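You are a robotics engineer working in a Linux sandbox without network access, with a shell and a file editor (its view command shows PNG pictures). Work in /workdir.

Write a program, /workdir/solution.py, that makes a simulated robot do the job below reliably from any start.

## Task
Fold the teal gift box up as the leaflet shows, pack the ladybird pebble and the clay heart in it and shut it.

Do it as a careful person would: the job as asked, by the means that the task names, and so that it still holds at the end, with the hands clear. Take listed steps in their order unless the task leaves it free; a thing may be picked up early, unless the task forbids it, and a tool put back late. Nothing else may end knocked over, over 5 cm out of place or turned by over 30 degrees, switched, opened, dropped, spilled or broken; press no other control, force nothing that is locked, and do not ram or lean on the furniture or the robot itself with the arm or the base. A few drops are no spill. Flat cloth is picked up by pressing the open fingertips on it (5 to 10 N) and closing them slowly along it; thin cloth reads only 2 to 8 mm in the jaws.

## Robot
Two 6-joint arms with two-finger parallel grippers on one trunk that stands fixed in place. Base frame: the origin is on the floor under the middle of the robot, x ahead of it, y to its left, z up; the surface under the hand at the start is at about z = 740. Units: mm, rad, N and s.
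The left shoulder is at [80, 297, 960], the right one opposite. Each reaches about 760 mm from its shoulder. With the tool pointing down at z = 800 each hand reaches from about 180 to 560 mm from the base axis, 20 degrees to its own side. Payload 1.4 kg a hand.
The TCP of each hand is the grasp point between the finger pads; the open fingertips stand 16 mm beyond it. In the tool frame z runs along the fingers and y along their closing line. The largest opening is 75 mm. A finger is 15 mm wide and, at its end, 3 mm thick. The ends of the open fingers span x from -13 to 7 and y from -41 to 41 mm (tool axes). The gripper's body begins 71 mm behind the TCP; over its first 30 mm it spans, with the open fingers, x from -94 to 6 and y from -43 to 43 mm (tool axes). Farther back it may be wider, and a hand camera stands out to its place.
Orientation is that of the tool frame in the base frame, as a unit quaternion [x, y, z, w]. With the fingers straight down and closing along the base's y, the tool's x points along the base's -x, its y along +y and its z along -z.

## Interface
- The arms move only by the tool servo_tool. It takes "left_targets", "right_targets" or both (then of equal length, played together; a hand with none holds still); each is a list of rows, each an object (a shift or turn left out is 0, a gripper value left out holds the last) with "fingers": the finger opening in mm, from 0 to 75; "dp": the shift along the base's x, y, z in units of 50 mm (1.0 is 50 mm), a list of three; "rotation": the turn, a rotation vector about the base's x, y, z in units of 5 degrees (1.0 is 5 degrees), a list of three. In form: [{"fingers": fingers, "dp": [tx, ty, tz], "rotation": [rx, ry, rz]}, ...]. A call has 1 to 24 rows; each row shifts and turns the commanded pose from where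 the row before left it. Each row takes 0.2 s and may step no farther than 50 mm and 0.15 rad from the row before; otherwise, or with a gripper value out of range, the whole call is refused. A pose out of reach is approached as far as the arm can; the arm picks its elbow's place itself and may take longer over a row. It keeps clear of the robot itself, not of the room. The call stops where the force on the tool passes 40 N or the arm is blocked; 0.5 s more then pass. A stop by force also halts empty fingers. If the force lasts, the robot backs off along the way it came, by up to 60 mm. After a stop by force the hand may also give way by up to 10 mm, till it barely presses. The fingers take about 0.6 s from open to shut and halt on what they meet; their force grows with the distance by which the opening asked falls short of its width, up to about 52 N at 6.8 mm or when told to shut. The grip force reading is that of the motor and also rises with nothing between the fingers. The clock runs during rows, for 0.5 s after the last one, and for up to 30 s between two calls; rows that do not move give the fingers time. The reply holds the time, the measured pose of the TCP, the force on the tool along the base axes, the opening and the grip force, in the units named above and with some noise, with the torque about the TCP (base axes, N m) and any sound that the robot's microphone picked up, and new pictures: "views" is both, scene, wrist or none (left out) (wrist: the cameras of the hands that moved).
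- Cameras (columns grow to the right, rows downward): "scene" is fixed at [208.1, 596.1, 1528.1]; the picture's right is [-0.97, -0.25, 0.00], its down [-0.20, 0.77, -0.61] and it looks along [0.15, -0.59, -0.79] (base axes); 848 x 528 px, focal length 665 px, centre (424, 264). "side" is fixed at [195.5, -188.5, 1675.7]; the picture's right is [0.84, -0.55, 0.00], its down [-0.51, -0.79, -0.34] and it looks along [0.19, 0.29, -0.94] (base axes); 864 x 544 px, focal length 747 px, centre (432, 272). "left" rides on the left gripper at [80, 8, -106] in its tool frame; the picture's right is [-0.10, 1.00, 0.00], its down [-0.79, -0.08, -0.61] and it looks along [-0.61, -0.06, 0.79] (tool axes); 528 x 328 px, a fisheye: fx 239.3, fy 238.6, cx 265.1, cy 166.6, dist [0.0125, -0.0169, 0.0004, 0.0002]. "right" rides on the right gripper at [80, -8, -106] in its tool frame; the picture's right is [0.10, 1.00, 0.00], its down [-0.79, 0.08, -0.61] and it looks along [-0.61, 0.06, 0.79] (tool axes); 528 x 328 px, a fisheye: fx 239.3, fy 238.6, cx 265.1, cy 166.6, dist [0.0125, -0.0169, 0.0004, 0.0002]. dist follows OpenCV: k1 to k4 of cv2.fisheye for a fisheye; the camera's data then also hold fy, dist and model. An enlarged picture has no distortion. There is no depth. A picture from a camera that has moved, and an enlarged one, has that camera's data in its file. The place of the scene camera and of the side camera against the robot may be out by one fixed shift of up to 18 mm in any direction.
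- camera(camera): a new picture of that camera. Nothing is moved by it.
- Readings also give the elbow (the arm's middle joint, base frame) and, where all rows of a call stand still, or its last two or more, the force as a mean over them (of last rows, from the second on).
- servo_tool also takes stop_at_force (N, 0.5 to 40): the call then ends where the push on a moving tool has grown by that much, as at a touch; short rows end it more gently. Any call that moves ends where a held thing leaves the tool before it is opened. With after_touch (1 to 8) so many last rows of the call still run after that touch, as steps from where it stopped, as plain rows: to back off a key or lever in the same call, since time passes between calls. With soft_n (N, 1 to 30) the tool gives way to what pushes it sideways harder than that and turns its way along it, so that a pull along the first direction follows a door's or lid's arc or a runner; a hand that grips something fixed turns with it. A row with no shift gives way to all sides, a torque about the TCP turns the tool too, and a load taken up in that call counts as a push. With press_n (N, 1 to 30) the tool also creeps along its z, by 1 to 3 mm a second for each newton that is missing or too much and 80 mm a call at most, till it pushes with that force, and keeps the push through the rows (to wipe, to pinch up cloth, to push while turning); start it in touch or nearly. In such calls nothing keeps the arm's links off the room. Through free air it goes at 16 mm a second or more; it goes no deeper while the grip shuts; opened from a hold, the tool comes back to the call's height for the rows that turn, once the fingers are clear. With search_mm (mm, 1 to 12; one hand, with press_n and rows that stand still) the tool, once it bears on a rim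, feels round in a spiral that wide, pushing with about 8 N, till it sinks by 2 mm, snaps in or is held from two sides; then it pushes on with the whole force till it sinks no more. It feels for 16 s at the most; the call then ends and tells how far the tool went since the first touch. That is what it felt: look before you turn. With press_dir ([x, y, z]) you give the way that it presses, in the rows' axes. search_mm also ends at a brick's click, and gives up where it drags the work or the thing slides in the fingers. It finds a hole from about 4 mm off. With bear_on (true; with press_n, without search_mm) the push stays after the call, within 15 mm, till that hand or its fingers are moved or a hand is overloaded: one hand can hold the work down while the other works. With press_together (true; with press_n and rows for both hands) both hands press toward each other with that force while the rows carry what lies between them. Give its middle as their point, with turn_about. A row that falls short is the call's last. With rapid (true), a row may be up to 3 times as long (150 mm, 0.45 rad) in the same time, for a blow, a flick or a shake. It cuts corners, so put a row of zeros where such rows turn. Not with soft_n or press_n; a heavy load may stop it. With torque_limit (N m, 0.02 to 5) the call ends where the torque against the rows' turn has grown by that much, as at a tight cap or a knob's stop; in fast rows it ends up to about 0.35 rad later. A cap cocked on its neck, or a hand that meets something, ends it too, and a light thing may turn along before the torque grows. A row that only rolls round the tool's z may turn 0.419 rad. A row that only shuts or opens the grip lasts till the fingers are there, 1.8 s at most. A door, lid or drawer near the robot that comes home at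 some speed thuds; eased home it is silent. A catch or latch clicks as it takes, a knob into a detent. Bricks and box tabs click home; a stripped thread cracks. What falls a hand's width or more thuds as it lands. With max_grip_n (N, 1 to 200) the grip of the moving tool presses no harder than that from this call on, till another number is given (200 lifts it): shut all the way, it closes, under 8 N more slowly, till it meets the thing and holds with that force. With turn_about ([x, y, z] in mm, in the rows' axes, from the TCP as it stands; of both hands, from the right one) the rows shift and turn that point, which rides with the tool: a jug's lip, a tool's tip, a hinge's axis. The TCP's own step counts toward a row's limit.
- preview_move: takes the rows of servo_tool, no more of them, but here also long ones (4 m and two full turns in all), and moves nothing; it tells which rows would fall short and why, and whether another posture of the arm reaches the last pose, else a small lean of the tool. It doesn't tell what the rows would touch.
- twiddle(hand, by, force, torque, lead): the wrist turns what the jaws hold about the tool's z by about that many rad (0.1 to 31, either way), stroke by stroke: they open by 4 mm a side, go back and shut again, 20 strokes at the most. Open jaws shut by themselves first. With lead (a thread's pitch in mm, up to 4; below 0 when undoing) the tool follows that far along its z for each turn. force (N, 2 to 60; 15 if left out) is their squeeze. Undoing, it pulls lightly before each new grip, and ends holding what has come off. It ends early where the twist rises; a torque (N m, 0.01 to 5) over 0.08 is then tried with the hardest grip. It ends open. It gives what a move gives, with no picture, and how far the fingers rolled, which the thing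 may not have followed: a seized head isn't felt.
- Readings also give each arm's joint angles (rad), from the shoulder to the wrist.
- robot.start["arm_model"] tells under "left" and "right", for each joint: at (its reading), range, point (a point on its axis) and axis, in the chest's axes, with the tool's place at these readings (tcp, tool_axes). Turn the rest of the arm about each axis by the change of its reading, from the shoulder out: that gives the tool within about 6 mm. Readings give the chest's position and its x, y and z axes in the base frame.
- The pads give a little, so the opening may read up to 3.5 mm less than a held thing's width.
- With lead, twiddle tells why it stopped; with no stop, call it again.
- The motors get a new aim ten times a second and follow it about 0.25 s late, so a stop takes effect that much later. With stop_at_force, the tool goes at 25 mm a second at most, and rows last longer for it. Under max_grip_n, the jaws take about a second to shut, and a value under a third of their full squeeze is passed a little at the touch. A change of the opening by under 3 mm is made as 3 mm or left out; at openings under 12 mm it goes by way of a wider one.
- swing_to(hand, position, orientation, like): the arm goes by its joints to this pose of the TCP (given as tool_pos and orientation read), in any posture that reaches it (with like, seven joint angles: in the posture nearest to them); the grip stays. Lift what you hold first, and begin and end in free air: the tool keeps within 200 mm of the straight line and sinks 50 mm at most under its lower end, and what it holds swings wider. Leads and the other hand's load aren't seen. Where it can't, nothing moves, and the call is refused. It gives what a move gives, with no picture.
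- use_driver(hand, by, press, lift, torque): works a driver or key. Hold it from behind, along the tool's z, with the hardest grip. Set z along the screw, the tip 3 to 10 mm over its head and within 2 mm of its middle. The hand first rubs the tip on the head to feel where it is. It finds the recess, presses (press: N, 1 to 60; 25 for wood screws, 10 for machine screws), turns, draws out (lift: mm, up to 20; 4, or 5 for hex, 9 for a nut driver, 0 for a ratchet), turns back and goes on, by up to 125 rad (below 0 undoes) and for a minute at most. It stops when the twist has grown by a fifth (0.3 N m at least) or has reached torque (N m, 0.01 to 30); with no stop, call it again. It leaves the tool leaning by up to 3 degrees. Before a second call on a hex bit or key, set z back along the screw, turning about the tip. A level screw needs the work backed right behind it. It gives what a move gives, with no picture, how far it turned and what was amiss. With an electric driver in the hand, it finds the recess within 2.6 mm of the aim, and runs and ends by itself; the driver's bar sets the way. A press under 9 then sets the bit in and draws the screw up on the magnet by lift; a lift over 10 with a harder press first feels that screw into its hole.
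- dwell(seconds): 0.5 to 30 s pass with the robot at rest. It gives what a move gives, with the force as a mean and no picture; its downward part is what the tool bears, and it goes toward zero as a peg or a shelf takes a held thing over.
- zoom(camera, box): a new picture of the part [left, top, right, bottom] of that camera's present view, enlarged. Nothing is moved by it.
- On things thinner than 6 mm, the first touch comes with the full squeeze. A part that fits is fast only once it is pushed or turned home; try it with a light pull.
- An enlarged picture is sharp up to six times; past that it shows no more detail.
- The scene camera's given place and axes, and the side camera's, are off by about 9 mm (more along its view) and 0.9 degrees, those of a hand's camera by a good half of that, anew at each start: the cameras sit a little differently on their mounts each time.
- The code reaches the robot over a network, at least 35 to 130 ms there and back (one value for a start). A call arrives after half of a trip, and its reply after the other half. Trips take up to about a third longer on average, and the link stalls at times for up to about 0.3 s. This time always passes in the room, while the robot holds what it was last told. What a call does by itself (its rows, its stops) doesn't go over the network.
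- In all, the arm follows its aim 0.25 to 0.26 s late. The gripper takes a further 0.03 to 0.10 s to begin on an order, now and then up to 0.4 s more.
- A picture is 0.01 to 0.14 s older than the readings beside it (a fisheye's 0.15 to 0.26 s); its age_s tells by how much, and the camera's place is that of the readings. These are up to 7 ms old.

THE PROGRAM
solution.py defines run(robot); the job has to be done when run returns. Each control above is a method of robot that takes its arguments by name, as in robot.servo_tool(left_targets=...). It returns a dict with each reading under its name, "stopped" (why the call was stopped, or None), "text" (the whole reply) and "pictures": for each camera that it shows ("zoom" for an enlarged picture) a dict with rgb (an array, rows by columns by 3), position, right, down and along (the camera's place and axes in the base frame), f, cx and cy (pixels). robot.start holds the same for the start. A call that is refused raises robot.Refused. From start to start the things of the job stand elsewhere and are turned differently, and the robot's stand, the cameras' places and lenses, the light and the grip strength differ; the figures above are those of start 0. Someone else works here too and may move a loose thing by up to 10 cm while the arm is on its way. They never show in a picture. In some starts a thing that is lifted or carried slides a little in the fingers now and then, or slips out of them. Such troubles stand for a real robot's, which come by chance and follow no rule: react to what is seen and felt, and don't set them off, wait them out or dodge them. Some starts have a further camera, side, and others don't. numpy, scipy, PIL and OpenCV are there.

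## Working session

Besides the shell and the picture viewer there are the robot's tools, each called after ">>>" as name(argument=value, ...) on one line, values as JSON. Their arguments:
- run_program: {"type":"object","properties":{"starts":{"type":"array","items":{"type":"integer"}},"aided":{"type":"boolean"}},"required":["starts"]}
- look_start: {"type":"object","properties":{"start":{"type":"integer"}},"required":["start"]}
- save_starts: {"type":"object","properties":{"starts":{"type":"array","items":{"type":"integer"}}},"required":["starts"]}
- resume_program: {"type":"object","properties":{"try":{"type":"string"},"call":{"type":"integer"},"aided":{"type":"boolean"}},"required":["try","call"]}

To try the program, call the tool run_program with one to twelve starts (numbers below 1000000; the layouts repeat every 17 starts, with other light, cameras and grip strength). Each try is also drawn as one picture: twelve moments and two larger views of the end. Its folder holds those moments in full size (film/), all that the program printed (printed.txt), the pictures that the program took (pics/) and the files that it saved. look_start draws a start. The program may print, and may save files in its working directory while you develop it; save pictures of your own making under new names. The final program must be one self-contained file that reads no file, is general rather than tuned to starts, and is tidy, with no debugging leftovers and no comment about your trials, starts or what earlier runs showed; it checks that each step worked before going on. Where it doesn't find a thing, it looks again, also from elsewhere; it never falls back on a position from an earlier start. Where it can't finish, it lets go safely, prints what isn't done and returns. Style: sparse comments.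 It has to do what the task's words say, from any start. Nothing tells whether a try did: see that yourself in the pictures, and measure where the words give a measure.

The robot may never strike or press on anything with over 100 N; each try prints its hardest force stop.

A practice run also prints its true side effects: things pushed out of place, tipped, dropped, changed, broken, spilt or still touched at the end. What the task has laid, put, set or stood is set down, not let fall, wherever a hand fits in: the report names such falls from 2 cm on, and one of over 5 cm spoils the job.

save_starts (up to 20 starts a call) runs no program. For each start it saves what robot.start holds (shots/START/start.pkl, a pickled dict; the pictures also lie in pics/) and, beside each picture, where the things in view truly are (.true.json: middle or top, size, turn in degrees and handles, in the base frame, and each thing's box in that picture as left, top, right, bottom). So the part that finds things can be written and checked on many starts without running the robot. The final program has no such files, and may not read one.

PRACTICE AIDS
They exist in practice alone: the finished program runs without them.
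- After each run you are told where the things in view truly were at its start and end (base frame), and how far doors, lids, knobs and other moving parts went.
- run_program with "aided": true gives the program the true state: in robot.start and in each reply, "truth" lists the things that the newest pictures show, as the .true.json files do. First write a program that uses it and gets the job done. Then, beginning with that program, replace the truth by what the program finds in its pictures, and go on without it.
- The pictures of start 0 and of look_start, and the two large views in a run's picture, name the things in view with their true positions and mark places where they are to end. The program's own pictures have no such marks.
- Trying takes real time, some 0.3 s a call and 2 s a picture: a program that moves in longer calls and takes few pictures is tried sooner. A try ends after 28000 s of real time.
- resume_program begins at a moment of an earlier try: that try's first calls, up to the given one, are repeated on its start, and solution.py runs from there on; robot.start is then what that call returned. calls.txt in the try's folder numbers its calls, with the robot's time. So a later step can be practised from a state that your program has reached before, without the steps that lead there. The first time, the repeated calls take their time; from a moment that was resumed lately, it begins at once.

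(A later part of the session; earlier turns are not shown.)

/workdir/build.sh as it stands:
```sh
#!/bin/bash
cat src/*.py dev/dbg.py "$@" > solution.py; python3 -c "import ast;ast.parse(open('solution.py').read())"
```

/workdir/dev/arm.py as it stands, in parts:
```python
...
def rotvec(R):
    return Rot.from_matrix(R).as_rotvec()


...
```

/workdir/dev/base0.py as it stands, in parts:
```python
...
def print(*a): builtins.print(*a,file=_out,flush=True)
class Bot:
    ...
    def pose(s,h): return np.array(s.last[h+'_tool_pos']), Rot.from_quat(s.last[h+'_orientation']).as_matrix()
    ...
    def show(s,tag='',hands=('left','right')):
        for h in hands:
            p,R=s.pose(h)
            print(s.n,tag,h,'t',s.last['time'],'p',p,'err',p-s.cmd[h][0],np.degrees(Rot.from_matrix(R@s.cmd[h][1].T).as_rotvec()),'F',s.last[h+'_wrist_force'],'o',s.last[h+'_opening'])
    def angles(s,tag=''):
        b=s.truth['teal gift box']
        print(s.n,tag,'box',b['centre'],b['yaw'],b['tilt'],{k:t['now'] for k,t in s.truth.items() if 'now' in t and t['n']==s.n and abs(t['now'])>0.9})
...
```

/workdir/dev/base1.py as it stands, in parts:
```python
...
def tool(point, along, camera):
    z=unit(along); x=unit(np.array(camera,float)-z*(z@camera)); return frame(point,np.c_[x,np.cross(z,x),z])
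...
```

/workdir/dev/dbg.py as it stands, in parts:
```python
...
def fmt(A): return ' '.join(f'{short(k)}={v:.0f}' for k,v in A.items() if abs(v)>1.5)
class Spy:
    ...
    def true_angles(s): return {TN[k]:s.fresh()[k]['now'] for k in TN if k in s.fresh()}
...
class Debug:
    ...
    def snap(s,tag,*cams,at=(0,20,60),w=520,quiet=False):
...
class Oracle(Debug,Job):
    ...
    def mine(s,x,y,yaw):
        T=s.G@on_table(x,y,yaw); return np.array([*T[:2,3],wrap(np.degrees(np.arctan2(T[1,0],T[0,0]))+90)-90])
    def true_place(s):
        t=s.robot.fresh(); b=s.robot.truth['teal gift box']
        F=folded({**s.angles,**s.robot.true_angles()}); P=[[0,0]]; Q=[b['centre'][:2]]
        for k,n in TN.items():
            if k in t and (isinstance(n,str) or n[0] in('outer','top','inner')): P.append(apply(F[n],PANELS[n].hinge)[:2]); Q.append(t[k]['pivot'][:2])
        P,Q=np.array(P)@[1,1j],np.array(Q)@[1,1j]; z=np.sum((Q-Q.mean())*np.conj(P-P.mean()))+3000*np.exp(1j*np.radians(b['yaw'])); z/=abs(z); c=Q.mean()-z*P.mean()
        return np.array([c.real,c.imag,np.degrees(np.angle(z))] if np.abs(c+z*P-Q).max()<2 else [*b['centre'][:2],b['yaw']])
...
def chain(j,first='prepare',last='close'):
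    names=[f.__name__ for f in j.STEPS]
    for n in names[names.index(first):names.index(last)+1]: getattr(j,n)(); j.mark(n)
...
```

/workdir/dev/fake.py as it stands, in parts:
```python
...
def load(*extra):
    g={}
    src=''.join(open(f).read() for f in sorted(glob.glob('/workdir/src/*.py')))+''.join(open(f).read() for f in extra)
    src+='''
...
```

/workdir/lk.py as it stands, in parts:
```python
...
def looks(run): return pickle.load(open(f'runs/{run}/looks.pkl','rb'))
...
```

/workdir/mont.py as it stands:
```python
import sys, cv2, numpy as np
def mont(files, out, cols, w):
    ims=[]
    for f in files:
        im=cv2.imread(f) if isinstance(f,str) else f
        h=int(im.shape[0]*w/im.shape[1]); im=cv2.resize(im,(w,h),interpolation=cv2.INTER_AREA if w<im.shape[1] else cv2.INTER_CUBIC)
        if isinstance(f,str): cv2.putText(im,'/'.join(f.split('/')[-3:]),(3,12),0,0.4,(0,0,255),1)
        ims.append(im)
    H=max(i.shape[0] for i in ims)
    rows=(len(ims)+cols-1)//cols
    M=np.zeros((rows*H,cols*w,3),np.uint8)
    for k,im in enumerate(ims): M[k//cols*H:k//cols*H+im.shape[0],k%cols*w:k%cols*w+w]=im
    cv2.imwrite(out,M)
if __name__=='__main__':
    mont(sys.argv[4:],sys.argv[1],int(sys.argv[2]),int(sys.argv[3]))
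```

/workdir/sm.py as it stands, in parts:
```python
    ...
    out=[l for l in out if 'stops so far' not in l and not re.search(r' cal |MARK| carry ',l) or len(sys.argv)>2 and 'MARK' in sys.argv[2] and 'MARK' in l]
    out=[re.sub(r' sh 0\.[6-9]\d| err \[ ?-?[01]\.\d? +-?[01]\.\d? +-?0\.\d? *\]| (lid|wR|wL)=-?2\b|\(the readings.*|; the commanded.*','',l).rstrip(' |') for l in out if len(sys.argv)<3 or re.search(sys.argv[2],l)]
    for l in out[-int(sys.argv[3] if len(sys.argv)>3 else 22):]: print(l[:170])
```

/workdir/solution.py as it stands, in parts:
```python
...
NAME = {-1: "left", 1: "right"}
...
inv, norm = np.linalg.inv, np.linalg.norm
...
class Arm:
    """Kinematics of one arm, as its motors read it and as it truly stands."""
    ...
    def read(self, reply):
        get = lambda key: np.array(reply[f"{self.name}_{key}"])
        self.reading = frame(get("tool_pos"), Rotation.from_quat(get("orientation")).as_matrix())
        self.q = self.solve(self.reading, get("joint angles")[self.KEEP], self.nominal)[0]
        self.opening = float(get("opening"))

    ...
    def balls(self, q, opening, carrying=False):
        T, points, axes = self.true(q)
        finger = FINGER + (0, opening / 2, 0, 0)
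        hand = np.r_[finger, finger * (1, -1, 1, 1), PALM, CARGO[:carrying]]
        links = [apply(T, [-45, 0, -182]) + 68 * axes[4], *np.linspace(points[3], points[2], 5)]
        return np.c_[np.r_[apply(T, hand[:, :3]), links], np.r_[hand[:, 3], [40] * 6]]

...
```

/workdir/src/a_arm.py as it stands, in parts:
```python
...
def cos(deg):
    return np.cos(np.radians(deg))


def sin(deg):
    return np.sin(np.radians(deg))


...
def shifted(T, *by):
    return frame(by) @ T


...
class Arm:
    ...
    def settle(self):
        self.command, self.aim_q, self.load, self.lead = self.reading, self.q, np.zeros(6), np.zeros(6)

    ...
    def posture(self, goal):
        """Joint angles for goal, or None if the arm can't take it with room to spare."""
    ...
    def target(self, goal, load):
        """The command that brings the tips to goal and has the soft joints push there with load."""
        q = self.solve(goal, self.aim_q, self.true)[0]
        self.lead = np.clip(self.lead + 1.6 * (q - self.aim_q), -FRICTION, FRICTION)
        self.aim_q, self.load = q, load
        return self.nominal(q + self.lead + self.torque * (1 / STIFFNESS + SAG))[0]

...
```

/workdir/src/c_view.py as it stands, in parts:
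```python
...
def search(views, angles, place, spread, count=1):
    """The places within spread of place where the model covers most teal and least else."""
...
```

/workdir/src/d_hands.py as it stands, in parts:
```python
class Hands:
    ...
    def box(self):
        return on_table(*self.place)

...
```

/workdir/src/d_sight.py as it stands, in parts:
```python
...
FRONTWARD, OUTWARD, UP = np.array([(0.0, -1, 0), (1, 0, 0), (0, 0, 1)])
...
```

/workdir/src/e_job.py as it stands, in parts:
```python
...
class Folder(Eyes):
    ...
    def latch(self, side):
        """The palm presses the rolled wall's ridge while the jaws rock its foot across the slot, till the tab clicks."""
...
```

View /workdir/v/m.png

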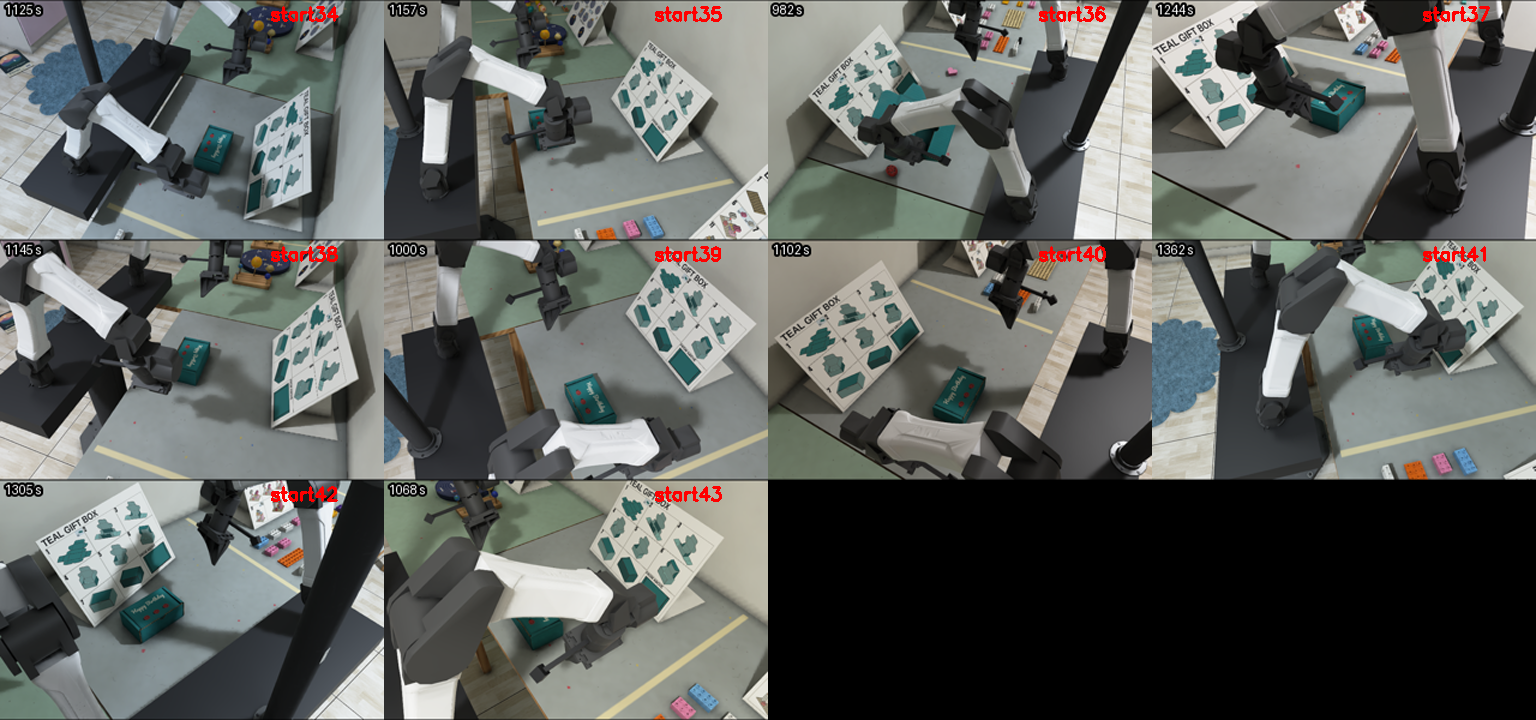

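```bash
cd /workdir && cat > dev/x3.py <<'E'
def main(j):
    j.patience=1; j.snap=lambda *a,**k:None
    chain(j,last='lock_sides')
E
./build.sh dev/x3.py
```

```text
(no output)
```

>>> run_program(starts=[36], aided=true)

```text
start 36: the program ran to its end; ended at 772 s after 392 calls; force stops 0; side effects: none; picture: runs/117_start36/film.png
truly, at the start (base frame, mm): teal gift box middle [276.0, 8.0, 741.0], turned -94.0 degrees; ladybird pebble middle [392.0, 143.0, 751.0], turned 69.0 degrees; teal gift box inside top [280.0, 8.0, 743.0], turned -94.0 degrees; clay heart middle [447.0, -345.0, 748.0], turned -122.0 degrees; teal gift box right wall top middle [266.0, -139.0, 741.0], turned to -0.0 degrees (shut 90.0, open 0.0); teal gift box right outer wall middle [268.0, -106.0, 741.0], turned to -0.0 degrees (shut 90.0, open 0.0); teal gift box right inner wall middle [263.0, -172.0, 741.0], turned to -0.0 degrees (shut 90.0, open 0.0); teal gift box right back ear middle [347.0, -99.0, 741.0], turned to 0.0 degrees (shut 90.0, open 0.0); teal gift box left outer wall middle [284.0, 122.0, 741.0], turned to -0.0 degrees (shut 90.0, open 0.0); teal gift box left front ear middle [205.0, 115.0, 741.0], turned to -0.0 degrees (shut 90.0, open 0.0); teal gift box left wall top middle [287.0, 156.0, 741.0], turned to -0.0 degrees (shut 90.0, open 0.0); teal gift box right front ear middle [191.0, -87.0, 741.0], turned to -0.0 degrees (shut 90.0, open 0.0); teal gift box right lid wing middle [426.0, -97.0, 741.0], turned to 0.0 degrees (shut 90.0, open 0.0); teal gift box front wall middle [197.0, 14.0, 741.0], turned to 0.0 degrees (shut 90.0, open 0.0); teal gift box left inner wall middle [289.0, 188.0, 741.0], turned to -0.0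 degrees (shut 90.0, open 0.0); teal gift box left back ear middle [361.0, 104.0, 741.0], turned to 0.0 degrees (shut 90.0, open 0.0)
truly, at the end (base frame, mm): teal gift box middle [429.0, -6.0, 741.0], turned -90.0 degrees; ladybird pebble middle [525.0, 245.0, 751.0], turned 147.0 degrees; teal gift box inside top [433.0, -6.0, 743.0], turned -90.0 degrees; clay heart middle [504.0, -299.0, 748.0], turned 165.0 degrees; teal gift box right lid wing middle [479.0, -101.0, 850.0], turned to -0.1 degrees (shut 90.0, open 0.0); teal gift box left lid wing middle [480.0, 88.0, 850.0], turned to -1.4 degrees (shut 90.0, open 0.0); teal gift box right wall top middle [429.0, -87.0, 802.0], turned to 92.5 degrees (shut 90.0, open 0.0); teal gift box left wall top middle [429.0, 74.0, 802.0], turned to 90.9 degrees (shut 90.0, open 0.0); teal gift box right front ear middle [401.0, -86.0, 771.0], turned to 89.6 degrees (shut 90.0, open 0.0); teal gift box right outer wall middle [429.0, -90.0, 772.0], turned to 89.6 degrees (shut 90.0, open 0.0); teal gift box right inner wall middle [429.0, -83.0, 773.0], turned to 86.8 degrees (shut 90.0, open 0.0); teal gift box left front ear middle [401.0, 74.0, 771.0], turned to 89.4 degrees (shut 90.0, open 0.0); teal gift box left outer wall middle [429.0, 77.0, 772.0], turned to 89.5 degrees (shut 90.0, open 0.0); teal gift box left inner wall middle [429.0, 70.0, 773.0], turned to 88.4 degrees (shut 90.0, open 0.0); teal gift box right back ear middle [456.0, -87.0, 771.0], turned to 89.4 degrees (shut 90.0, open 0.0); teal gift box left back ear middle [457.0, 74.0, 771.0], turned to 89.4 degrees (shut 90.0, open 0.0)
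truly, parts that move: teal gift box right wall top turns from 90 (shut) to 0 (open) degrees: -0 at the start, -0.1 to 94 on the way, 92.5 at the end; teal gift box right outer wall turns from 90 (shut) to 0 (open) degrees: -0 at the start, -0.1 to 90.5 on the way, 89.6 at the end; teal gift box right inner wall turns from 90 (shut) to 0 (open) degrees: -0 at the start, -0 to 136.9 on the way, 86.8 at the end; teal gift box right back ear turns from 90 (shut) to 0 (open) degrees: 0 at the start, -0.8 to 161.3 on the way, 89.4 at the end; teal gift box left outer wall turns from 90 (shut) to 0 (open) degrees: -0 at the start, -1.4 to 90.5 on the way, 89.5 at the end; teal gift box left front ear turns from 90 (shut) to 0 (open) degrees: -0 at the start, -0 to 171.7 on the way, 89.4 at the end; teal gift box left wall top turns from 90 (shut) to 0 (open) degrees: -0 at the start, -0.4 to 93.3 on the way, 90.9 at the end; teal gift box right front ear turns from 90 (shut) to 0 (open) degrees: -0 at the start, -0 to 171.8 on the way, 89.6 at the end
```

```bash
cd /workdir && sed -n '/MARK turn_ears/,$p' runs/117*/out.txt | cut -c1-180 | sed 's/; the commanded.*//' | tail -45; cp bak/solution_116.py solution.py
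```

```text
MARK turn_ears 292 t=563 cpu=26
302 stand_walls [418.7  -0.7 -88.8] feR=90 | err [ 1.  -0.2 -0.1] iL=3 feR=10 sh 0.92  BAD
308 stand_walls [418.8  -0.5 -88.7] front=92 back=85 beL=97 iL=20 feR=90 | err [ 1.9  0.2 -0.3] lid=2 iL=2 feR=10 sh 0.82  BAD
314 stand_walls [418.7  -0.7 -88.8] iL=20 feR=90 | err [ 1.1 -0.5 -0.1] iL=3 feR=9 sh 0.93  BAD
320 stand_walls [418.9  -0.6 -88.8] front=90 back=91 beL=94 wL=-3 iL=20 feR=90 | err [ 2.3  0.5 -0.2] lid=2 beL=4 wL=3 iL=2 feR=9 sh 0.79  BAD
   # 323 roll R p [72.2 35.2 25.2] err [-1.8  3.2  7.2] F [ 4.  -6.1  4.1] o 26.0 g 2.4
  >> 325 stopped in row 22 (right hand): the held thing left the tool
   # 326 latch R p [82.4 33.4 10.5] err [ 3.4  1.4 -2.5] F [ 0.   1.9 23.4] o 10.4 g 1.1
  >> 327 heard: click
   # 328 latch R p [81.9 31.4  2.8] err [ -3.5  -0.6 -10.2] F [ 9.8 -4.3 27.8] o 10.9 g 45.1
337 stays_locked [421.9  -1.  -88.3] iL=20 feR=89 oR=90 tR=92 iR=87 | err [ 2.1 -1.   0. ] back=-2 lid=3 iL=3 wR=2 tR=-4 iR=4 sh 0.90  
MARK lockright1 339 t=670 cpu=31
347 lock_side [421.9  -1.9 -88.2] back=90 tR=92 iR=88 | err [ 2.  -0.3  0.3] lid=3 wR=2 tR=-4 iR=3 sh 0.88  
   # 350 roll L p [-71.4  32.6  24. ] err [2.6 0.6 6. ] F [-4.3 -6.1  5.3] o 26.3 g 2.3
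  >> 351 stopped in row 6 (left hand): the held thing left the tool
  >> 353 heard: click
   # 354 latch L p [-77.6  27.6   6.1] err [-3.8 -4.4 -6.9] F [ 4.5  3.  20.3] o 11.5 g 0.0
365 stays_locked [425.3  -3.1 -89.1] feL=89 beL=89 oL=90 tL=92 iL=87 tR=91 | err [ 2.2  0.6 -0.2] lid=3 beL=-7 tL=-4 iL=4 wR=2 tR=-3 sh 0.91  
MARK lockleft2 367 t=728 cpu=35
375 lock_side [424.9  -3.2 -89.5] beL=89 tL=92 iL=88 tR=91 iR=88 | err [ 1.4 -0.4 -0.1] back=-2 lid=3 beL=-7 tL=-4 iL=3 tR=-3 iR=3 sh 0.89  
   # 377 astride R p [78.6 30.5 18.2] err [-1.6 -1.5  0.2] F [-0.2  0.4  2.4] o 26.0 g 0.0
  >> 379 stopped in row 4 (right hand): the held thing left the tool
390 stays_locked [425.9  -3.6 -89.5] back=90 tL=91 tR=92 iR=87 | err [ 2.  -0.9  0. ] lid=3 tL=-3 wR=2 tR=-4 iR=4 sh 0.89  
MARK lockright2 392 t=772 cpu=38
MARK lock_sides 392 t=772 cpu=38
```

```bash
cd /workdir && cat > dev/x3.py <<'E'
def main(j):
    print(j.robot.r.start['text'])
    j.robot.last=j.robot.r.start
    for a in j.arms.values(): a.settle()
    j.snap('a',-1,1,'scene'); j.place=j.mine(*j.true_place()); print(j.place,fmt(j.robot.true_angles()))
    j.show('a',-1,1); print(j.pose(-1))
E
./build.sh runs/117_start36/mark_lockright1.txt dev/x3.py
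```

```text
(no output)
```

>>> resume_program(try="116_start36", call=365, aided=true)

```text
start 36: the program ran to its end; ended at 717 s after 4 calls; force stops 2, the hardest at 41 N; side effects: gift box right side is still touched; gift box right inner is still touched; gift box left side is still touched; gift box left inner is still touched; gift box lid is still touched; gift box left roll is still touched; picture: runs/118_start36/film.png
truly, at the start (base frame, mm): teal gift box middle [276.0, 8.0, 741.0], turned -94.0 degrees; ladybird pebble middle [392.0, 143.0, 751.0], turned 69.0 degrees; teal gift box inside top [280.0, 8.0, 743.0], turned -94.0 degrees; clay heart middle [447.0, -345.0, 748.0], turned -122.0 degrees; teal gift box right wall top middle [266.0, -139.0, 741.0], turned to -0.0 degrees (shut 90.0, open 0.0); teal gift box right outer wall middle [268.0, -106.0, 741.0], turned to -0.0 degrees (shut 90.0, open 0.0); teal gift box right inner wall middle [263.0, -172.0, 741.0], turned to -0.0 degrees (shut 90.0, open 0.0); teal gift box right back ear middle [347.0, -99.0, 741.0], turned to 0.0 degrees (shut 90.0, open 0.0); teal gift box left outer wall middle [284.0, 122.0, 741.0], turned to -0.0 degrees (shut 90.0, open 0.0); teal gift box left front ear middle [205.0, 115.0, 741.0], turned to -0.0 degrees (shut 90.0, open 0.0); teal gift box left wall top middle [287.0, 156.0, 741.0], turned to -0.0 degrees (shut 90.0, open 0.0); teal gift box right front ear middle [191.0, -87.0, 741.0], turned to -0.0 degrees (shut 90.0, open 0.0); teal gift box right lid wing middle [426.0, -97.0, 741.0], turned to 0.0 degrees (shut 90.0, open 0.0); teal gift box front wall middle [197.0, 14.0, 741.0], turned to 0.0 degrees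 (shut 90.0, open 0.0); teal gift box left inner wall middle [289.0, 188.0, 741.0], turned to -0.0 degrees (shut 90.0, open 0.0); teal gift box left back ear middle [361.0, 104.0, 741.0], turned to 0.0 degrees (shut 90.0, open 0.0)
truly, at the end (base frame, mm): teal gift box middle [430.0, -10.0, 742.0], turned -90.0 degrees; ladybird pebble middle [523.0, 246.0, 751.0], turned 147.0 degrees; teal gift box inside top [434.0, -10.0, 743.0], turned -90.0 degrees; clay heart middle [505.0, -299.0, 748.0], turned 166.0 degrees; teal gift box left back ear middle [458.0, 70.0, 771.0], turned to 90.0 degrees (shut 90.0, open 0.0); teal gift box right wall top middle [430.0, -90.0, 803.0], turned to 91.9 degrees (shut 90.0, open 0.0); teal gift box left outer wall middle [430.0, 73.0, 772.0], turned to 90.4 degrees (shut 90.0, open 0.0); teal gift box left inner wall middle [430.0, 67.0, 775.0], turned to 109.1 degrees (shut 90.0, open 0.0); teal gift box right front ear middle [402.0, -90.0, 771.0], turned to 89.4 degrees (shut 90.0, open 0.0); teal gift box right inner wall middle [430.0, -86.0, 773.0], turned to 88.6 degrees (shut 90.0, open 0.0); teal gift box right outer wall middle [430.0, -93.0, 772.0], turned to 89.8 degrees (shut 90.0, open 0.0); teal gift box left wall top middle [430.0, 70.0, 804.0], turned to 71.0 degrees (shut 90.0, open 0.0); teal gift box left front ear middle [402.0, 70.0, 771.0], turned to 90.0 degrees (shut 90.0, open 0.0); teal gift box right back ear middle [458.0, -90.0, 771.0], turned to 89.4 degrees (shut 90.0, open 0.0); teal gift box back wall middle [479.0, -10.0, 773.0], turned to 89.0 degrees (shut 90.0, open 0.0); teal gift box front wall middle [381.0, -10.0, 772.0], turned to 89.6 degrees (shut 90.0, open 0.0)
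truly, parts that move: teal gift box right wall top turns from 90 (shut) to 0 (open) degrees: -0 at the start, -0 to 92.9 on the way, 91.9 at the end; teal gift box right outer wall turns from 90 (shut) to 0 (open) degrees: -0 at the start, -0.1 to 90.5 on the way, 89.8 at the end; teal gift box right inner wall turns from 90 (shut) to 0 (open) degrees: -0 at the start, -0 to 139.1 on the way, 88.6 at the end; teal gift box right back ear turns from 90 (shut) to 0 (open) degrees: 0 at the start, -0.8 to 162.3 on the way, 89.4 at the end; teal gift box left outer wall turns from 90 (shut) to 0 (open) degrees: -0 at the start, -1.2 to 90.5 on the way, 90.4 at the end; teal gift box left front ear turns from 90 (shut) to 0 (open) degrees: -0 at the start, -0 to 171.3 on the way, 90 at the end; teal gift box left wall top turns from 90 (shut) to 0 (open) degrees: -0 at the start, -0.3 to 71 on the way, 71 at the end; teal gift box right front ear turns from 90 (shut) to 0 (open) degrees: -0 at the start, -0 to 171.8 on the way, 89.4 at the end
```

```bash
cd /workdir && cat runs/118*/out.txt | cut -c1-250; cp bak/solution_116.py solution.py; rm -f v/m.png; python3 mont.py v/m.png 3 520 runs/118_start36/p*.jpg
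```

```text
time: 716.3
left_tool_pos: [448.5, 57.5, 775.9]
left_orientation: [-0.001, 0.908, 0.055, 0.416]
left_wrist_force: [-0.5, 2.2, 8.5]
left_moment: [-0.31, 0.27, 0.0]
left_opening: 12.9
left_gripper_force: 5.8
left_joint angles: [0.73, 0.665, 0.0, 2.009, -0.185, 2.187, 0.517]
left_elbow: [195.8, 178.0, 1168.0]
right_tool_pos: [408.6, -88.3, 796.2]
right_orientation: [-0.018, 0.93, -0.011, 0.368]
right_wrist_force: [-0.6, -1.0, 0.3]
right_moment: [0.03, 0.08, -0.05]
right_opening: 9.0
right_gripper_force: 26.9
right_joint angles: [0.677, 0.445, 0.0, 2.222, -0.154, 2.019, 0.49]
right_elbow: [163.8, -216.1, 1197.9]
left joints allow a turn about the tool's z of: [0.175, -1.571]
chest position: [0.1, 0.0, 960.0]
chest axes: [[1.0, 0.0, 0.0], [0.0, 1.0, 0.0], [0.0, 0.0, 1.0]]
stops so far: 2, the hardest at 41 N
343   a [430.0, -10.0, 742.0] -90.0 0 feL=90 beL=90 oL=90 tL=71 iL=109 tR=92 iR=89
[427.   -6.6 -89.4] front=90 back=89 feL=90 beL=90 oL=90 tL=71 iL=109 feR=89 beR=89 oR=90 tR=92 iR=89
   # 343 a L p [-80.7  31.7  13.5] err [0. 0. 0.] F [-2.2 -0.5  8.5] o 12.9 g 5.8
   # 343 a R p [ 79.6 -12.8  45.3] err [0. 0. 0.] F [ 1.  -0.6  0.3] o 9.0 g 26.9
[[ -0.1  -1.   -0.1 -80.7]
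 [ -0.7  -0.    0.7  31.7]
 [ -0.7   0.1  -0.7  13.5]
 [  0.    0.    0.    1. ]]
```

View /workdir/v/m.png

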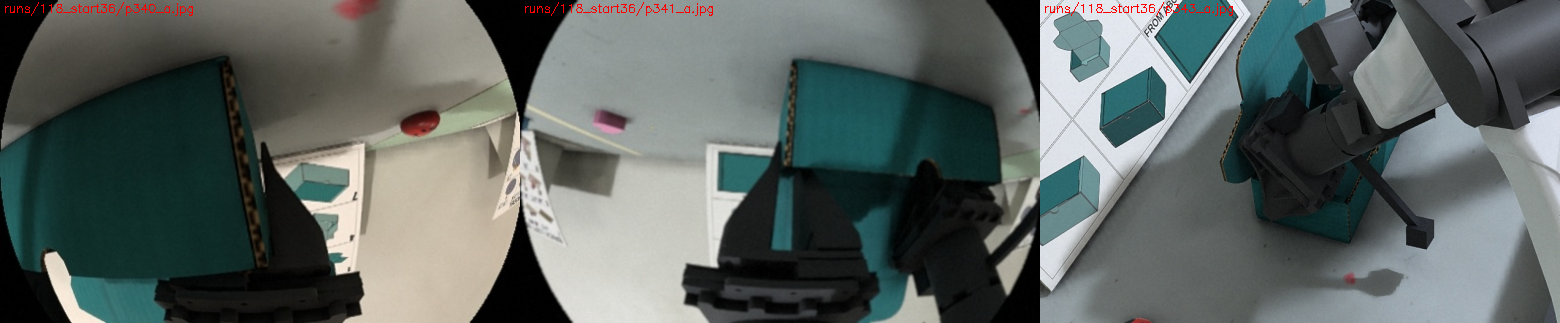

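```bash
cd /workdir && cat > dev/x3.py <<'E'
def main(j):
    print(j.robot.r.start['stopped'], j.arms[-1].range.round(2).tolist())
    j.robot.last=j.robot.r.start
    for a in j.arms.values(): a.settle()
    j.snap('a',-1,1,'scene'); j.place=j.mine(*j.true_place())+(2,-.3,.3); j.angles.update(j.robot.true_angles())
    j.latching=-1; j.arms[1].load=np.array([0,0,-6.,0,0,0])
    try: j.latch(-1)
    except Trouble as e: print('T',e)
    j.snap('b',-1,1,'scene')
E
./build.sh runs/117_start36/mark_lockright1.txt dev/x3.py
```

```text
(no output)
```

>>> resume_program(try="116_start36", call=365, aided=true)

```text
start 36: the program ran to its end; ended at 750 s after 23 calls; force stops 1, the hardest at 42 N; side effects: gift box right side is still touched; gift box right inner is still touched; picture: runs/119_start36/film.png
truly, at the start (base frame, mm): teal gift box middle [276.0, 8.0, 741.0], turned -94.0 degrees; ladybird pebble middle [392.0, 143.0, 751.0], turned 69.0 degrees; teal gift box inside top [280.0, 8.0, 743.0], turned -94.0 degrees; clay heart middle [447.0, -345.0, 748.0], turned -122.0 degrees; teal gift box right wall top middle [266.0, -139.0, 741.0], turned to -0.0 degrees (shut 90.0, open 0.0); teal gift box right outer wall middle [268.0, -106.0, 741.0], turned to -0.0 degrees (shut 90.0, open 0.0); teal gift box right inner wall middle [263.0, -172.0, 741.0], turned to -0.0 degrees (shut 90.0, open 0.0); teal gift box right back ear middle [347.0, -99.0, 741.0], turned to 0.0 degrees (shut 90.0, open 0.0); teal gift box left outer wall middle [284.0, 122.0, 741.0], turned to -0.0 degrees (shut 90.0, open 0.0); teal gift box left front ear middle [205.0, 115.0, 741.0], turned to -0.0 degrees (shut 90.0, open 0.0); teal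 gift box left wall top middle [287.0, 156.0, 741.0], turned to -0.0 degrees (shut 90.0, open 0.0); teal gift box right front ear middle [191.0, -87.0, 741.0], turned to -0.0 degrees (shut 90.0, open 0.0); teal gift box right lid wing middle [426.0, -97.0, 741.0], turned to 0.0 degrees (shut 90.0, open 0.0); teal gift box front wall middle [197.0, 14.0, 741.0], turned to 0.0 degrees (shut 90.0, open 0.0); teal gift box left inner wall middle [289.0, 188.0, 741.0], turned to -0.0 degrees (shut 90.0, open 0.0); teal gift box left back ear middle [361.0, 104.0, 741.0], turned to 0.0 degrees (shut 90.0, open 0.0)
truly, at the end (base frame, mm): teal gift box middle [431.0, -16.0, 741.0], turned -91.0 degrees; ladybird pebble middle [523.0, 246.0, 751.0], turned 147.0 degrees; clay heart middle [505.0, -299.0, 748.0], turned 166.0 degrees; teal gift box right wall top middle [430.0, -96.0, 802.0], turned to 91.0 degrees (shut 90.0, open 0.0); teal gift box right front ear middle [402.0, -96.0, 771.0], turned to 90.0 degrees (shut 90.0, open 0.0); teal gift box right inner wall middle [430.0, -93.0, 773.0], turned to 89.4 degrees (shut 90.0, open 0.0); teal gift box right outer wall middle [430.0, -99.0, 772.0], turned to 90.4 degrees (shut 90.0, open 0.0); teal gift box left wall top middle [432.0, 64.0, 803.0], turned to 90.3 degrees (shut 90.0, open 0.0); teal gift box left lid wing middle [484.0, 77.0, 850.0], turned to -1.4 degrees (shut 90.0, open 0.0); teal gift box left inner wall middle [431.0, 60.0, 773.0], turned to 89.0 degrees (shut 90.0, open 0.0); teal gift box left outer wall middle [432.0, 67.0, 772.0], turned to 89.5 degrees (shut 90.0, open 0.0); teal gift box left front ear middle [404.0, 64.0, 771.0], turned to 89.4 degrees (shut 90.0, open 0.0); teal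 gift box front wall middle [382.0, -16.0, 772.0], turned to 89.6 degrees (shut 90.0, open 0.0); teal gift box right lid wing middle [482.0, -111.0, 850.0], turned to -0.4 degrees (shut 90.0, open 0.0); teal gift box lid middle [482.0, -17.0, 850.0], turned to -1.4 degrees (shut 90.0, open 0.0); teal gift box back wall middle [480.0, -17.0, 772.0], turned to 89.2 degrees (shut 90.0, open 0.0)
truly, parts that move: teal gift box right wall top turns from 90 (shut) to 0 (open) degrees: -0 at the start, -0 to 91.9 on the way, 91 at the end; teal gift box right outer wall turns from 90 (shut) to 0 (open) degrees: -0 at the start, -0 to 90.4 on the way, 90.4 at the end; teal gift box right inner wall turns from 90 (shut) to 0 (open) degrees: -0 at the start, -0 to 89.4 on the way, 89.4 at the end; teal gift box right back ear turns from 90 (shut) to 0 (open) degrees: 0 at the start, 0 to 90 on the way, 90 at the end; teal gift box left outer wall turns from 90 (shut) to 0 (open) degrees: -0 at the start, -0 to 90.5 on the way, 89.5 at the end; teal gift box left front ear turns from 90 (shut) to 0 (open) degrees: -0 at the start, -0 to 91.7 on the way, 89.4 at the end; teal gift box left wall top turns from 90 (shut) to 0 (open) degrees: -0 at the start, -0 to 93.2 on the way, 90.3 at the end; teal gift box right front ear turns from 90 (shut) to 0 (open) degrees: -0 at the start, -0 to 90 on the way, 90 at the end
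```

```bash
cd /workdir && cat runs/119*/out.txt | cut -c1-250; cp bak/solution_116.py solution.py
```

```text
None [[-2.58, 3.02], [-1.54, 2.06], [0.03, 3.05], [-1.54, 1.54], [0.03, 3.11], [-2.06, 2.06]]
343   a [430.0, -10.0, 742.0] -90.0 0 lid=-2 feL=90 oL=90 tL=71 iL=109 tR=92 iR=89
  >> 345 stopped in row 9 (left hand): the force on the tool passed its limit at 42 N (the readings are from after the stop); the commanded pose is now the measured one
   # 347 press R p [ 87.2 -12.9  45.5] err [8.1 2.3 0.3] F [5.3 1.  1.9] o 9.0 g 27.6
   # 348 press R p [ 87.5 -13.5  44.8] err [ 8.4  1.7 -0.5] F [2.5 3.3 2.2] o 9.0 g 27.1
   # 349 press R p [ 87.5 -13.8  44.6] err [ 8.3  1.4 -0.7] F [1.4 5.3 3.8] o 9.0 g 27.2
   # 349 latch L p [-68.7  38.2  15.2] err [8.4 6.2 2.2] F [3.7 2.6 7.4] o 12.3 g 0.6
350   latch [435.0, -20.0, 742.0] -91.0 1 iL=107
   # 352 latch L p [-69.9  28.7   1.1] err [ 13.7  -3.3 -11.9] F [-4.  -3.7 29.3] o 13.4 g 14.9
353   latch [434.0, -21.0, 741.0] -92.0 0 tL=69
  >> 354 stopped in row 9 (left hand): the held thing left the tool; the commanded pose is now the measured one
  >> 355 heard: click
   # 356 latch L p [-67.6  33.4   5.7] err [ 9.6  1.4 -7.3] F [ 7.8  6.4 21.5] o 10.4 g 0.0
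357   latch [435.0, -22.0, 742.0] -92.0 0 tL=93 iL=87
362   b [431.0, -16.0, 741.0] -91.0 0 tL=90 iL=89
```

```bash
cd /workdir && cat > dev/x3.py <<'E'
def main(j):
    print(j.robot.r.start['text'])
    j.robot.last=j.robot.r.start
    for a in j.arms.values(): a.settle()
    j.snap('a',-1,1,'scene'); j.place=j.mine(*j.true_place())+(2,-.3,.3); j.angles.update(j.robot.true_angles())
    j.show('a',-1,1)
E
./build.sh runs/117_start36/mark_lockright1.txt dev/x3.py
```

```text
(no output)
```

>>> resume_program(try="116_start36", call=370, aided=true)

```text
start 36: the program ran to its end; ended at 721 s after 4 calls; force stops 0; side effects: gift box right side is still touched; gift box right inner is still touched; gift box left inner is still touched; gift box lid is still touched; gift box left roll is still touched; picture: runs/120_start36/film.png
truly, at the start (base frame, mm): teal gift box middle [276.0, 8.0, 741.0], turned -94.0 degrees; ladybird pebble middle [392.0, 143.0, 751.0], turned 69.0 degrees; teal gift box inside top [280.0, 8.0, 743.0], turned -94.0 degrees; clay heart middle [447.0, -345.0, 748.0], turned -122.0 degrees; teal gift box right wall top middle [266.0, -139.0, 741.0], turned to -0.0 degrees (shut 90.0, open 0.0); teal gift box right outer wall middle [268.0, -106.0, 741.0], turned to -0.0 degrees (shut 90.0, open 0.0); teal gift box right inner wall middle [263.0, -172.0, 741.0], turned to -0.0 degrees (shut 90.0, open 0.0); teal gift box right back ear middle [347.0, -99.0, 741.0], turned to 0.0 degrees (shut 90.0, open 0.0); teal gift box left outer wall middle [284.0, 122.0, 741.0], turned to -0.0 degrees (shut 90.0, open 0.0); teal gift box left front ear middle [205.0, 115.0, 741.0], turned to -0.0 degrees (shut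 90.0, open 0.0); teal gift box left wall top middle [287.0, 156.0, 741.0], turned to -0.0 degrees (shut 90.0, open 0.0); teal gift box right front ear middle [191.0, -87.0, 741.0], turned to -0.0 degrees (shut 90.0, open 0.0); teal gift box right lid wing middle [426.0, -97.0, 741.0], turned to 0.0 degrees (shut 90.0, open 0.0); teal gift box front wall middle [197.0, 14.0, 741.0], turned to 0.0 degrees (shut 90.0, open 0.0); teal gift box left inner wall middle [289.0, 188.0, 741.0], turned to -0.0 degrees (shut 90.0, open 0.0); teal gift box left back ear middle [361.0, 104.0, 741.0], turned to 0.0 degrees (shut 90.0, open 0.0)
truly, at the end (base frame, mm): teal gift box middle [429.0, -7.0, 741.0], turned -90.0 degrees; ladybird pebble middle [523.0, 246.0, 751.0], turned 147.0 degrees; clay heart middle [505.0, -299.0, 748.0], turned 166.0 degrees; teal gift box right wall top middle [429.0, -87.0, 802.0], turned to 92.0 degrees (shut 90.0, open 0.0); teal gift box left outer wall middle [428.0, 76.0, 772.0], turned to 89.2 degrees (shut 90.0, open 0.0); teal gift box left inner wall middle [428.0, 65.0, 776.0], turned to 101.9 degrees (shut 90.0, open 0.0); teal gift box right front ear middle [401.0, -88.0, 771.0], turned to 89.4 degrees (shut 90.0, open 0.0); teal gift box right inner wall middle [429.0, -84.0, 773.0], turned to 88.5 degrees (shut 90.0, open 0.0); teal gift box right outer wall middle [429.0, -91.0, 772.0], turned to 89.7 degrees (shut 90.0, open 0.0); teal gift box left wall top middle [428.0, 74.0, 804.0], turned to 68.2 degrees (shut 90.0, open 0.0); teal gift box left front ear middle [400.0, 73.0, 771.0], turned to 89.4 degrees (shut 90.0, open 0.0); teal gift box right back ear middle [457.0, -87.0, 771.0], turned to 89.4 degrees (shut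 90.0, open 0.0); teal gift box back wall middle [478.0, -7.0, 772.0], turned to 88.9 degrees (shut 90.0, open 0.0); teal gift box front wall middle [379.0, -8.0, 772.0], turned to 89.6 degrees (shut 90.0, open 0.0); teal gift box left lid wing middle [481.0, 87.0, 850.0], turned to -1.4 degrees (shut 90.0, open 0.0); teal gift box right lid wing middle [482.0, -101.0, 850.0], turned to -0.4 degrees (shut 90.0, open 0.0)
truly, parts that move: teal gift box right wall top turns from 90 (shut) to 0 (open) degrees: -0 at the start, -0 to 92 on the way, 92 at the end; teal gift box right outer wall turns from 90 (shut) to 0 (open) degrees: -0 at the start, -0 to 89.9 on the way, 89.7 at the end; teal gift box right inner wall turns from 90 (shut) to 0 (open) degrees: -0 at the start, -0 to 88.6 on the way, 88.5 at the end; teal gift box right back ear turns from 90 (shut) to 0 (open) degrees: 0 at the start, 0 to 89.4 on the way, 89.4 at the end; teal gift box left outer wall turns from 90 (shut) to 0 (open) degrees: -0 at the start, -0 to 90.4 on the way, 89.2 at the end; teal gift box left front ear turns from 90 (shut) to 0 (open) degrees: -0 at the start, -0 to 90 on the way, 89.4 at the end; teal gift box left wall top turns from 90 (shut) to 0 (open) degrees: -0 at the start, -0 to 71 on the way, 68.2 at the end; teal gift box right front ear turns from 90 (shut) to 0 (open) degrees: -0 at the start, -0 to 89.5 on the way, 89.4 at the end
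```

```bash
cd /workdir && cat runs/120*/out.txt | grep -v "moment\|elbow\|chest\|orient" | cut -c1-350; cp bak/solution_116.py solution.py
```

```text
time: 720.5
left_tool_pos: [447.3, 56.3, 775.5]
left_wrist_force: [0.2, 0.4, 8.3]
left_opening: 24.9
left_gripper_force: 0.1
left_joint angles: [0.733, 0.665, 0.0, 2.011, -0.187, 2.183, 0.508]
left hand out of reach, approached as far as the arm can: row 1 (row 1: the arm would meet the other arm; short by 24.0 mm and 0.0 rad)
right_tool_pos: [406.5, -85.2, 795.4]
right_wrist_force: [-0.4, -2.5, 3.6]
right_opening: 9.0
right_gripper_force: 26.9
right_joint angles: [0.682, 0.447, 0.0, 2.22, -0.15, 2.009, 0.49]
left joints allow a turn about the tool's z of: [0.0, -1.571]
stops so far: 2, the hardest at 41 N
343   a [429.0, -7.0, 741.0] -90.0 0 lid=-2 feL=89 oL=89 tL=68 iL=102 tR=92 iR=88
   # 343 a L p [-77.   30.7  13.1] err [0. 0. 0.] F [-0.4  0.2  8.3] o 24.9 g 0.1
   # 343 a R p [ 78.2 -16.6  44.4] err [0. 0. 0.] F [ 2.5 -0.5  3.6] o 9.0 g 26.9
```

```bash
cd /workdir && cp bak/solution_116.py solution.py; cat > t31.py <<'E'
import sys,re,pickle,glob; sys.path.insert(0,'dev')
from fake import load
globals().update(load())
np.set_printoptions(precision=0,suppress=True)
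def arms_of(d):
    K=pickle.load(open(f'{d}/looks.pkl','rb')); arms={}
    for h in NAME: arms[h]=Arm.__new__(Arm); vars(arms[h]).update(K[-1]['arms'][h])
    return arms
def gap(arms,qs=None):
    a,b=(arms[h].balls(qs[h] if qs else arms[h].q,arms[h].opening) for h in NAME)
    D=norm(a[:,None,:3]-b[:,:3],axis=-1)-a[:,None,3]-b[:,3]; i,k=np.unravel_index(D.argmin(),D.shape); return round(D.min()),int(i),int(k)
if __name__=='__main__':
  arms=arms_of('runs/117_start36')
  for q in ([0.73,0.665,2.009,-0.185,2.187,0.517,0.677,0.445,2.222,-0.154,2.019,0.49],[0.733,0.665,2.011,-0.187,2.183,0.508,0.682,0.447,2.22,-0.15,2.009,0.49]):
    print('fail',gap(arms,{-1:np.array(q[:6]),1:np.array(q[6:])}))
  for h,q6 in ((-1,q[:6]),(1,q[6:])): print(arms[h].balls(np.array(q6),10)[25:].tolist().__repr__()[:0],arms[h].balls(np.array(q6),10)[[25,26,29,30,31,32,33,34],:3].round().tolist())
  for d in sorted(glob.glob('runs/111*')+glob.glob('runs/11[47]*')):
    arms=arms_of(d); out=[]
    for e in pickle.load(open(f'{d}/log.pkl','rb')):
        r=e['r']
        if 'left_tool_pos' not in r: continue
        for a in arms.values(): a.read(r)
        g=gap(arms); t=re.findall(r'(left|right) joints allow.*: (.*)',r['text']); meet='other arm' in r['text']
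        out.append((g,e['n'],t,'MEET'*meet))
    out.sort(); print(d[5:],*[f'{o[1]}:{o[0]}{o[2][0][1] if o[2] else ""}{o[3]}' for o in out[:3]],'| meet',[(o[1],o[0]) for o in out if o[3]][:4])
E
timeout 550 python3 t31.py; grep -l "other arm" runs/*/out.txt | head -20
```

```text
fail (22, 30, 24)
fail (19, 30, 24)
 [[389.0, 56.0, 881.0], [361.0, 52.0, 908.0], [301.0, 66.0, 782.0], [400.0, 14.0, 949.0], [325.0, 78.0, 972.0], [294.0, 104.0, 1021.0], [263.0, 130.0, 1069.0], [232.0, 156.0, 1117.0]]
 [[351.0, -85.0, 916.0], [324.0, -86.0, 945.0], [258.0, -87.0, 820.0], [279.0, -121.0, 907.0], [286.0, -114.0, 1008.0], [254.0, -139.0, 1055.0], [221.0, -165.0, 1103.0], [189.0, -191.0, 1150.0]]
111_start17 520:(21, 30, 24)[3.316, -0.698] 519:(22, 30, 24)[3.316, -0.698] 507:(23, 30, 22)[3.491, -0.524] | meet []
111_start18 443:(24, 30, 24)[3.316, -0.873] 442:(26, 30, 24)[3.316, -0.873] 430:(28, 30, 22)[3.316, -0.698] | meet []
111_start20 508:(25, 30, 24)[3.142, -0.873] 507:(26, 30, 24)[3.142, -0.873] 522:(26, 30, 24)[3.142, -0.873] | meet []
111_start21 488:(18, 30, 24)[3.316, -0.873] 487:(20, 30, 24)[3.316, -0.873] 476:(23, 30, 22)[3.491, -0.698] | meet []
111_start22 225:(30, 23, 13)[3.142, -0.873] 226:(30, 23, 13) 249:(31, 22, 23)[3.142, -1.047] | meet []
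111_start24 546:(22, 30, 24)[3.316, -0.698] 547:(23, 30, 24)[3.316, -0.698] 534:(26, 30, 22)[3.491, -0.698] | meet []
111_start25 601:(18, 30, 22)[3.316, -0.698] 602:(18, 30, 22) 599:(18, 30, 24)[3.316, -0.873] | meet []
111_start27 564:(23, 30, 22)[3.316, -0.698] 577:(23, 30, 24)[3.142, -0.873] 565:(24, 30, 22) | meet []
111_start28 511:(22, 30, 24)[3.316, -0.873] 512:(23, 30, 22)[3.316, -0.698] 513:(23, 30, 22) | meet []
111_start33 534:(23, 30, 24)[3.316, -0.873] 533:(24, 30, 24)[3.316, -0.873] 521:(25, 30, 22)[3.491, -0.698] | meet []
114_start33 515:(37, 30, 24)[0.349, -1.571] 541:(38, 30, 26)[1.571, -1.047] 516:(40, 30, 24)[2.618, -1.571] | meet []
117_start36 255:(30, 22, 23)[3.142, -1.047] 256:(31, 22, 23) 235:(32, 23, 13)[3.142, -0.873] | meet []
runs/046_start7/out.txt
runs/082_start7/out.txt
runs/099_start8/out.txt
runs/106_start19/out.txt
runs/120_start36/out.txt
```

```bash
cd /workdir && for r in 099_start8 106_start19; do echo == $r; grep -B3 -A5 "other arm" runs/$r/out.txt | cut -c1-210 | head -24; done
```

```text
== 099_start8
  >> 405 stopped in row 9 (left hand): the force on the tool passed its limit at 40 N (the readings are from after the stop); the commanded pose is now the measured one
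trouble: a move was cut short (stopped in row 9 (left hand): the force on the tool passed its limit at 40 N (the readings are from after the stop); the commanded pose is now the measured one)
  >> 406 stops so far: 2, the hardest at 40 N
  >> 407 left hand out of reach, approached as far as the arm can: row 1 (row 1: the arm would meet the other arm; short by 6.0 mm and 0.0 rad)
  >> 407 stops so far: 2, the hardest at 40 N
  >> 408 left hand out of reach, approached as far as the arm can: row 1 (row 1: the arm would meet the other arm; short by 25.0 mm and 0.0 rad)
  >> 408 stops so far: 2, the hardest at 40 N
  >> 409 stops so far: 2, the hardest at 40 N
  >> 410 stops so far: 2, the hardest at 40 N
  >> 411 stops so far: 2, the hardest at 40 N
  >> 412 stops so far: 2, the hardest at 40 N
--
416 recover [428.7 -17.7 -88.5] back=87 feL=99 beL=94 tL=14 iL=107 | err [ 1.5  0.8 -0.2] feL=-8 beL=-2 oL=28 tL=-17 iL=3 sh 0.81 
   CHEAT
  >> 417 stops so far: 2, the hardest at 40 N
  >> 418 right hand out of reach, approached as far as the arm can: row 3 (row 3: the arm would meet the other arm; short by 7.0 mm and 0.0 rad)
  >> 418 stops so far: 2, the hardest at 40 N
trouble: a move was cut short (out of reach)
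  >> 419 stops so far: 2, the hardest at 40 N
  >> 420 left hand out of reach, approached as far as the arm can: row 1 (row 1: the arm would meet the other arm; short by 23.0 mm and 0.0 rad)
  >> 420 stops so far: 2, the hardest at 40 N
  >> 421 stops so far: 2, the hardest at 40 N
  >> 422 stops so far: 2, the hardest at 40 N
  >> 423 stops so far: 2, the hardest at 40 N
== 106_start19
380   roll [425.0, -1.0, 741.0] -89.0 0 feL=90 beL=90 oL=90 tL=14 iL=139 feR=89
  >> 381 stopped in row 3 (left hand): the held thing left the tool; the commanded pose is now the measured one
  >> 382 stopped in row 6 (left hand): the held thing left the tool; the commanded pose is now the measured one
  >> 384 left hand out of reach, approached as far as the arm can: row 1 (row 1: the arm would meet the other arm; short by 6.0 mm and 0.017 rad)
  >> 385 stopped in row 2 (left hand): the held thing left the tool; the commanded pose is now the measured one
   # 386 latch L p [-74.   37.7  16.4] err [4.1 5.7 3.4] F [4.4 3.2 6.3] o 11.8 g 0.1
387   latch [428.0, -4.0, 741.0] -91.0 0 feL=90 beL=90 oL=90 tL=58 iL=119 feR=89
   # 389 latch L p [-75.3  27.6   4.1] err [ 9.1 -4.4 -8.9] F [-1.9 -1.8 26.1] o 13.4 g 9.1
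390   latch [428.0, -4.0, 741.0] -91.0 0 feL=91 beL=91 oL=90 tL=70 iL=109 feR=89
  >> 391 left hand out of reach, approached as far as the arm can: row 5 (row 5: the arm would meet the other arm; short by 14.0 mm and 0.035 rad)
  >> 392 heard: click
  >> 392 stopped in row 2 (left hand): the held thing left the tool; the commanded pose is now the measured one
   # 393 latch L p [-73.2  37.8  14.4] err [4.9 5.8 1.4] F [4.4 2.7 3.2] o 11.5 g 0.0
394   latch [428.0, -5.0, 741.0] -91.0 0 feL=89 beL=89 oL=90 tL=83 iL=96 feR=89
408 lock_side [424.2  -2.2 -90.1] feL=89 beL=89 oL=90 tL=92 iL=88 feR=90 | err [ 2.  -0.1  0. ] feR=3 wR=2 sh 0.93  
```

```bash
cd /workdir && cat > dev/x3.py <<'E'
def main(j):
    R=j.robot.r
    j.place=np.array([425.,-3,-90])
    def cmd(side,T,load):
        a=j.arms[side]; T=j.box@T; a.aim_q=a.posture(T); a.lead=np.zeros(6)
        return a.target(T,(np.r_[load,0,0,0][:6].reshape(2,3)@j.box[:3,:3].T).ravel())
    def rows(side,Ts):
        old=j.arms[side].reading; out=[]
        for T in Ts:
            out.append({'dp':((T-old)[:3,3]/50).tolist(),'rotation':(np.degrees(rotvec(T[:3,:3]@old[:3,:3].T))/5).tolist()}); old=T
        return out
    def astride(side,tilt,force):
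        T=tool((76+85*tilt,32,13),(-tilt,-sin(46),cos(46)),FRONTWARD,side); return cmd(side,T,np.r_[-force*UP,np.cross(85*T[:3,2],force*UP)])
    tilts=np.arange(-.1,.45,.025); first=True
    for side in (-1,1):
      for y,z,lean,f,t in ((-14,43,43,6,0),(-14,43,43,0,0),(-14,43,43,12,0),(15,43,35,6,0),(15,25,43,6,0),(30,25,46,6,0),(30,43,46,6,0),(10,43,52,6,0),(20,35,55,6,0),(-25,46,35,6,0),(-20,40,28,6,0),(-14,43,43,6,.05)):
        try: H=cmd(-side,tool((79.6,y,z),(t,-sin(lean),cos(lean)),FRONTWARD,-side),(0,0,-f))
        except Exception as e: print(side,y,z,lean,'no posture'); continue
        out=[]
        for force in (5,14,28):
            L=[astride(side,t,force) for t in tilts]; L=[shifted(L[0],0,-120*side,60)]+L
            r=R.preview_move(**{NAME[side]+'_targets':rows(side,L),NAME[-side]+'_targets':rows(-side,[shifted(H,0,120*side,60)]+[H]*len(tilts))})
            if first: print(r['text'][:700]); first=False
            m=re.search(r'row (\d+): the arm would meet',r['text'])
            out.append(f'{tilts[max(0,int(m[1])-2)]:.3f}' if m else r['text'][-60:])
        print(side,y,z,lean,f,t,out)
E
./build.sh runs/117_start36/mark_lockright1.txt dev/x3.py
```

```text
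(no output)
```

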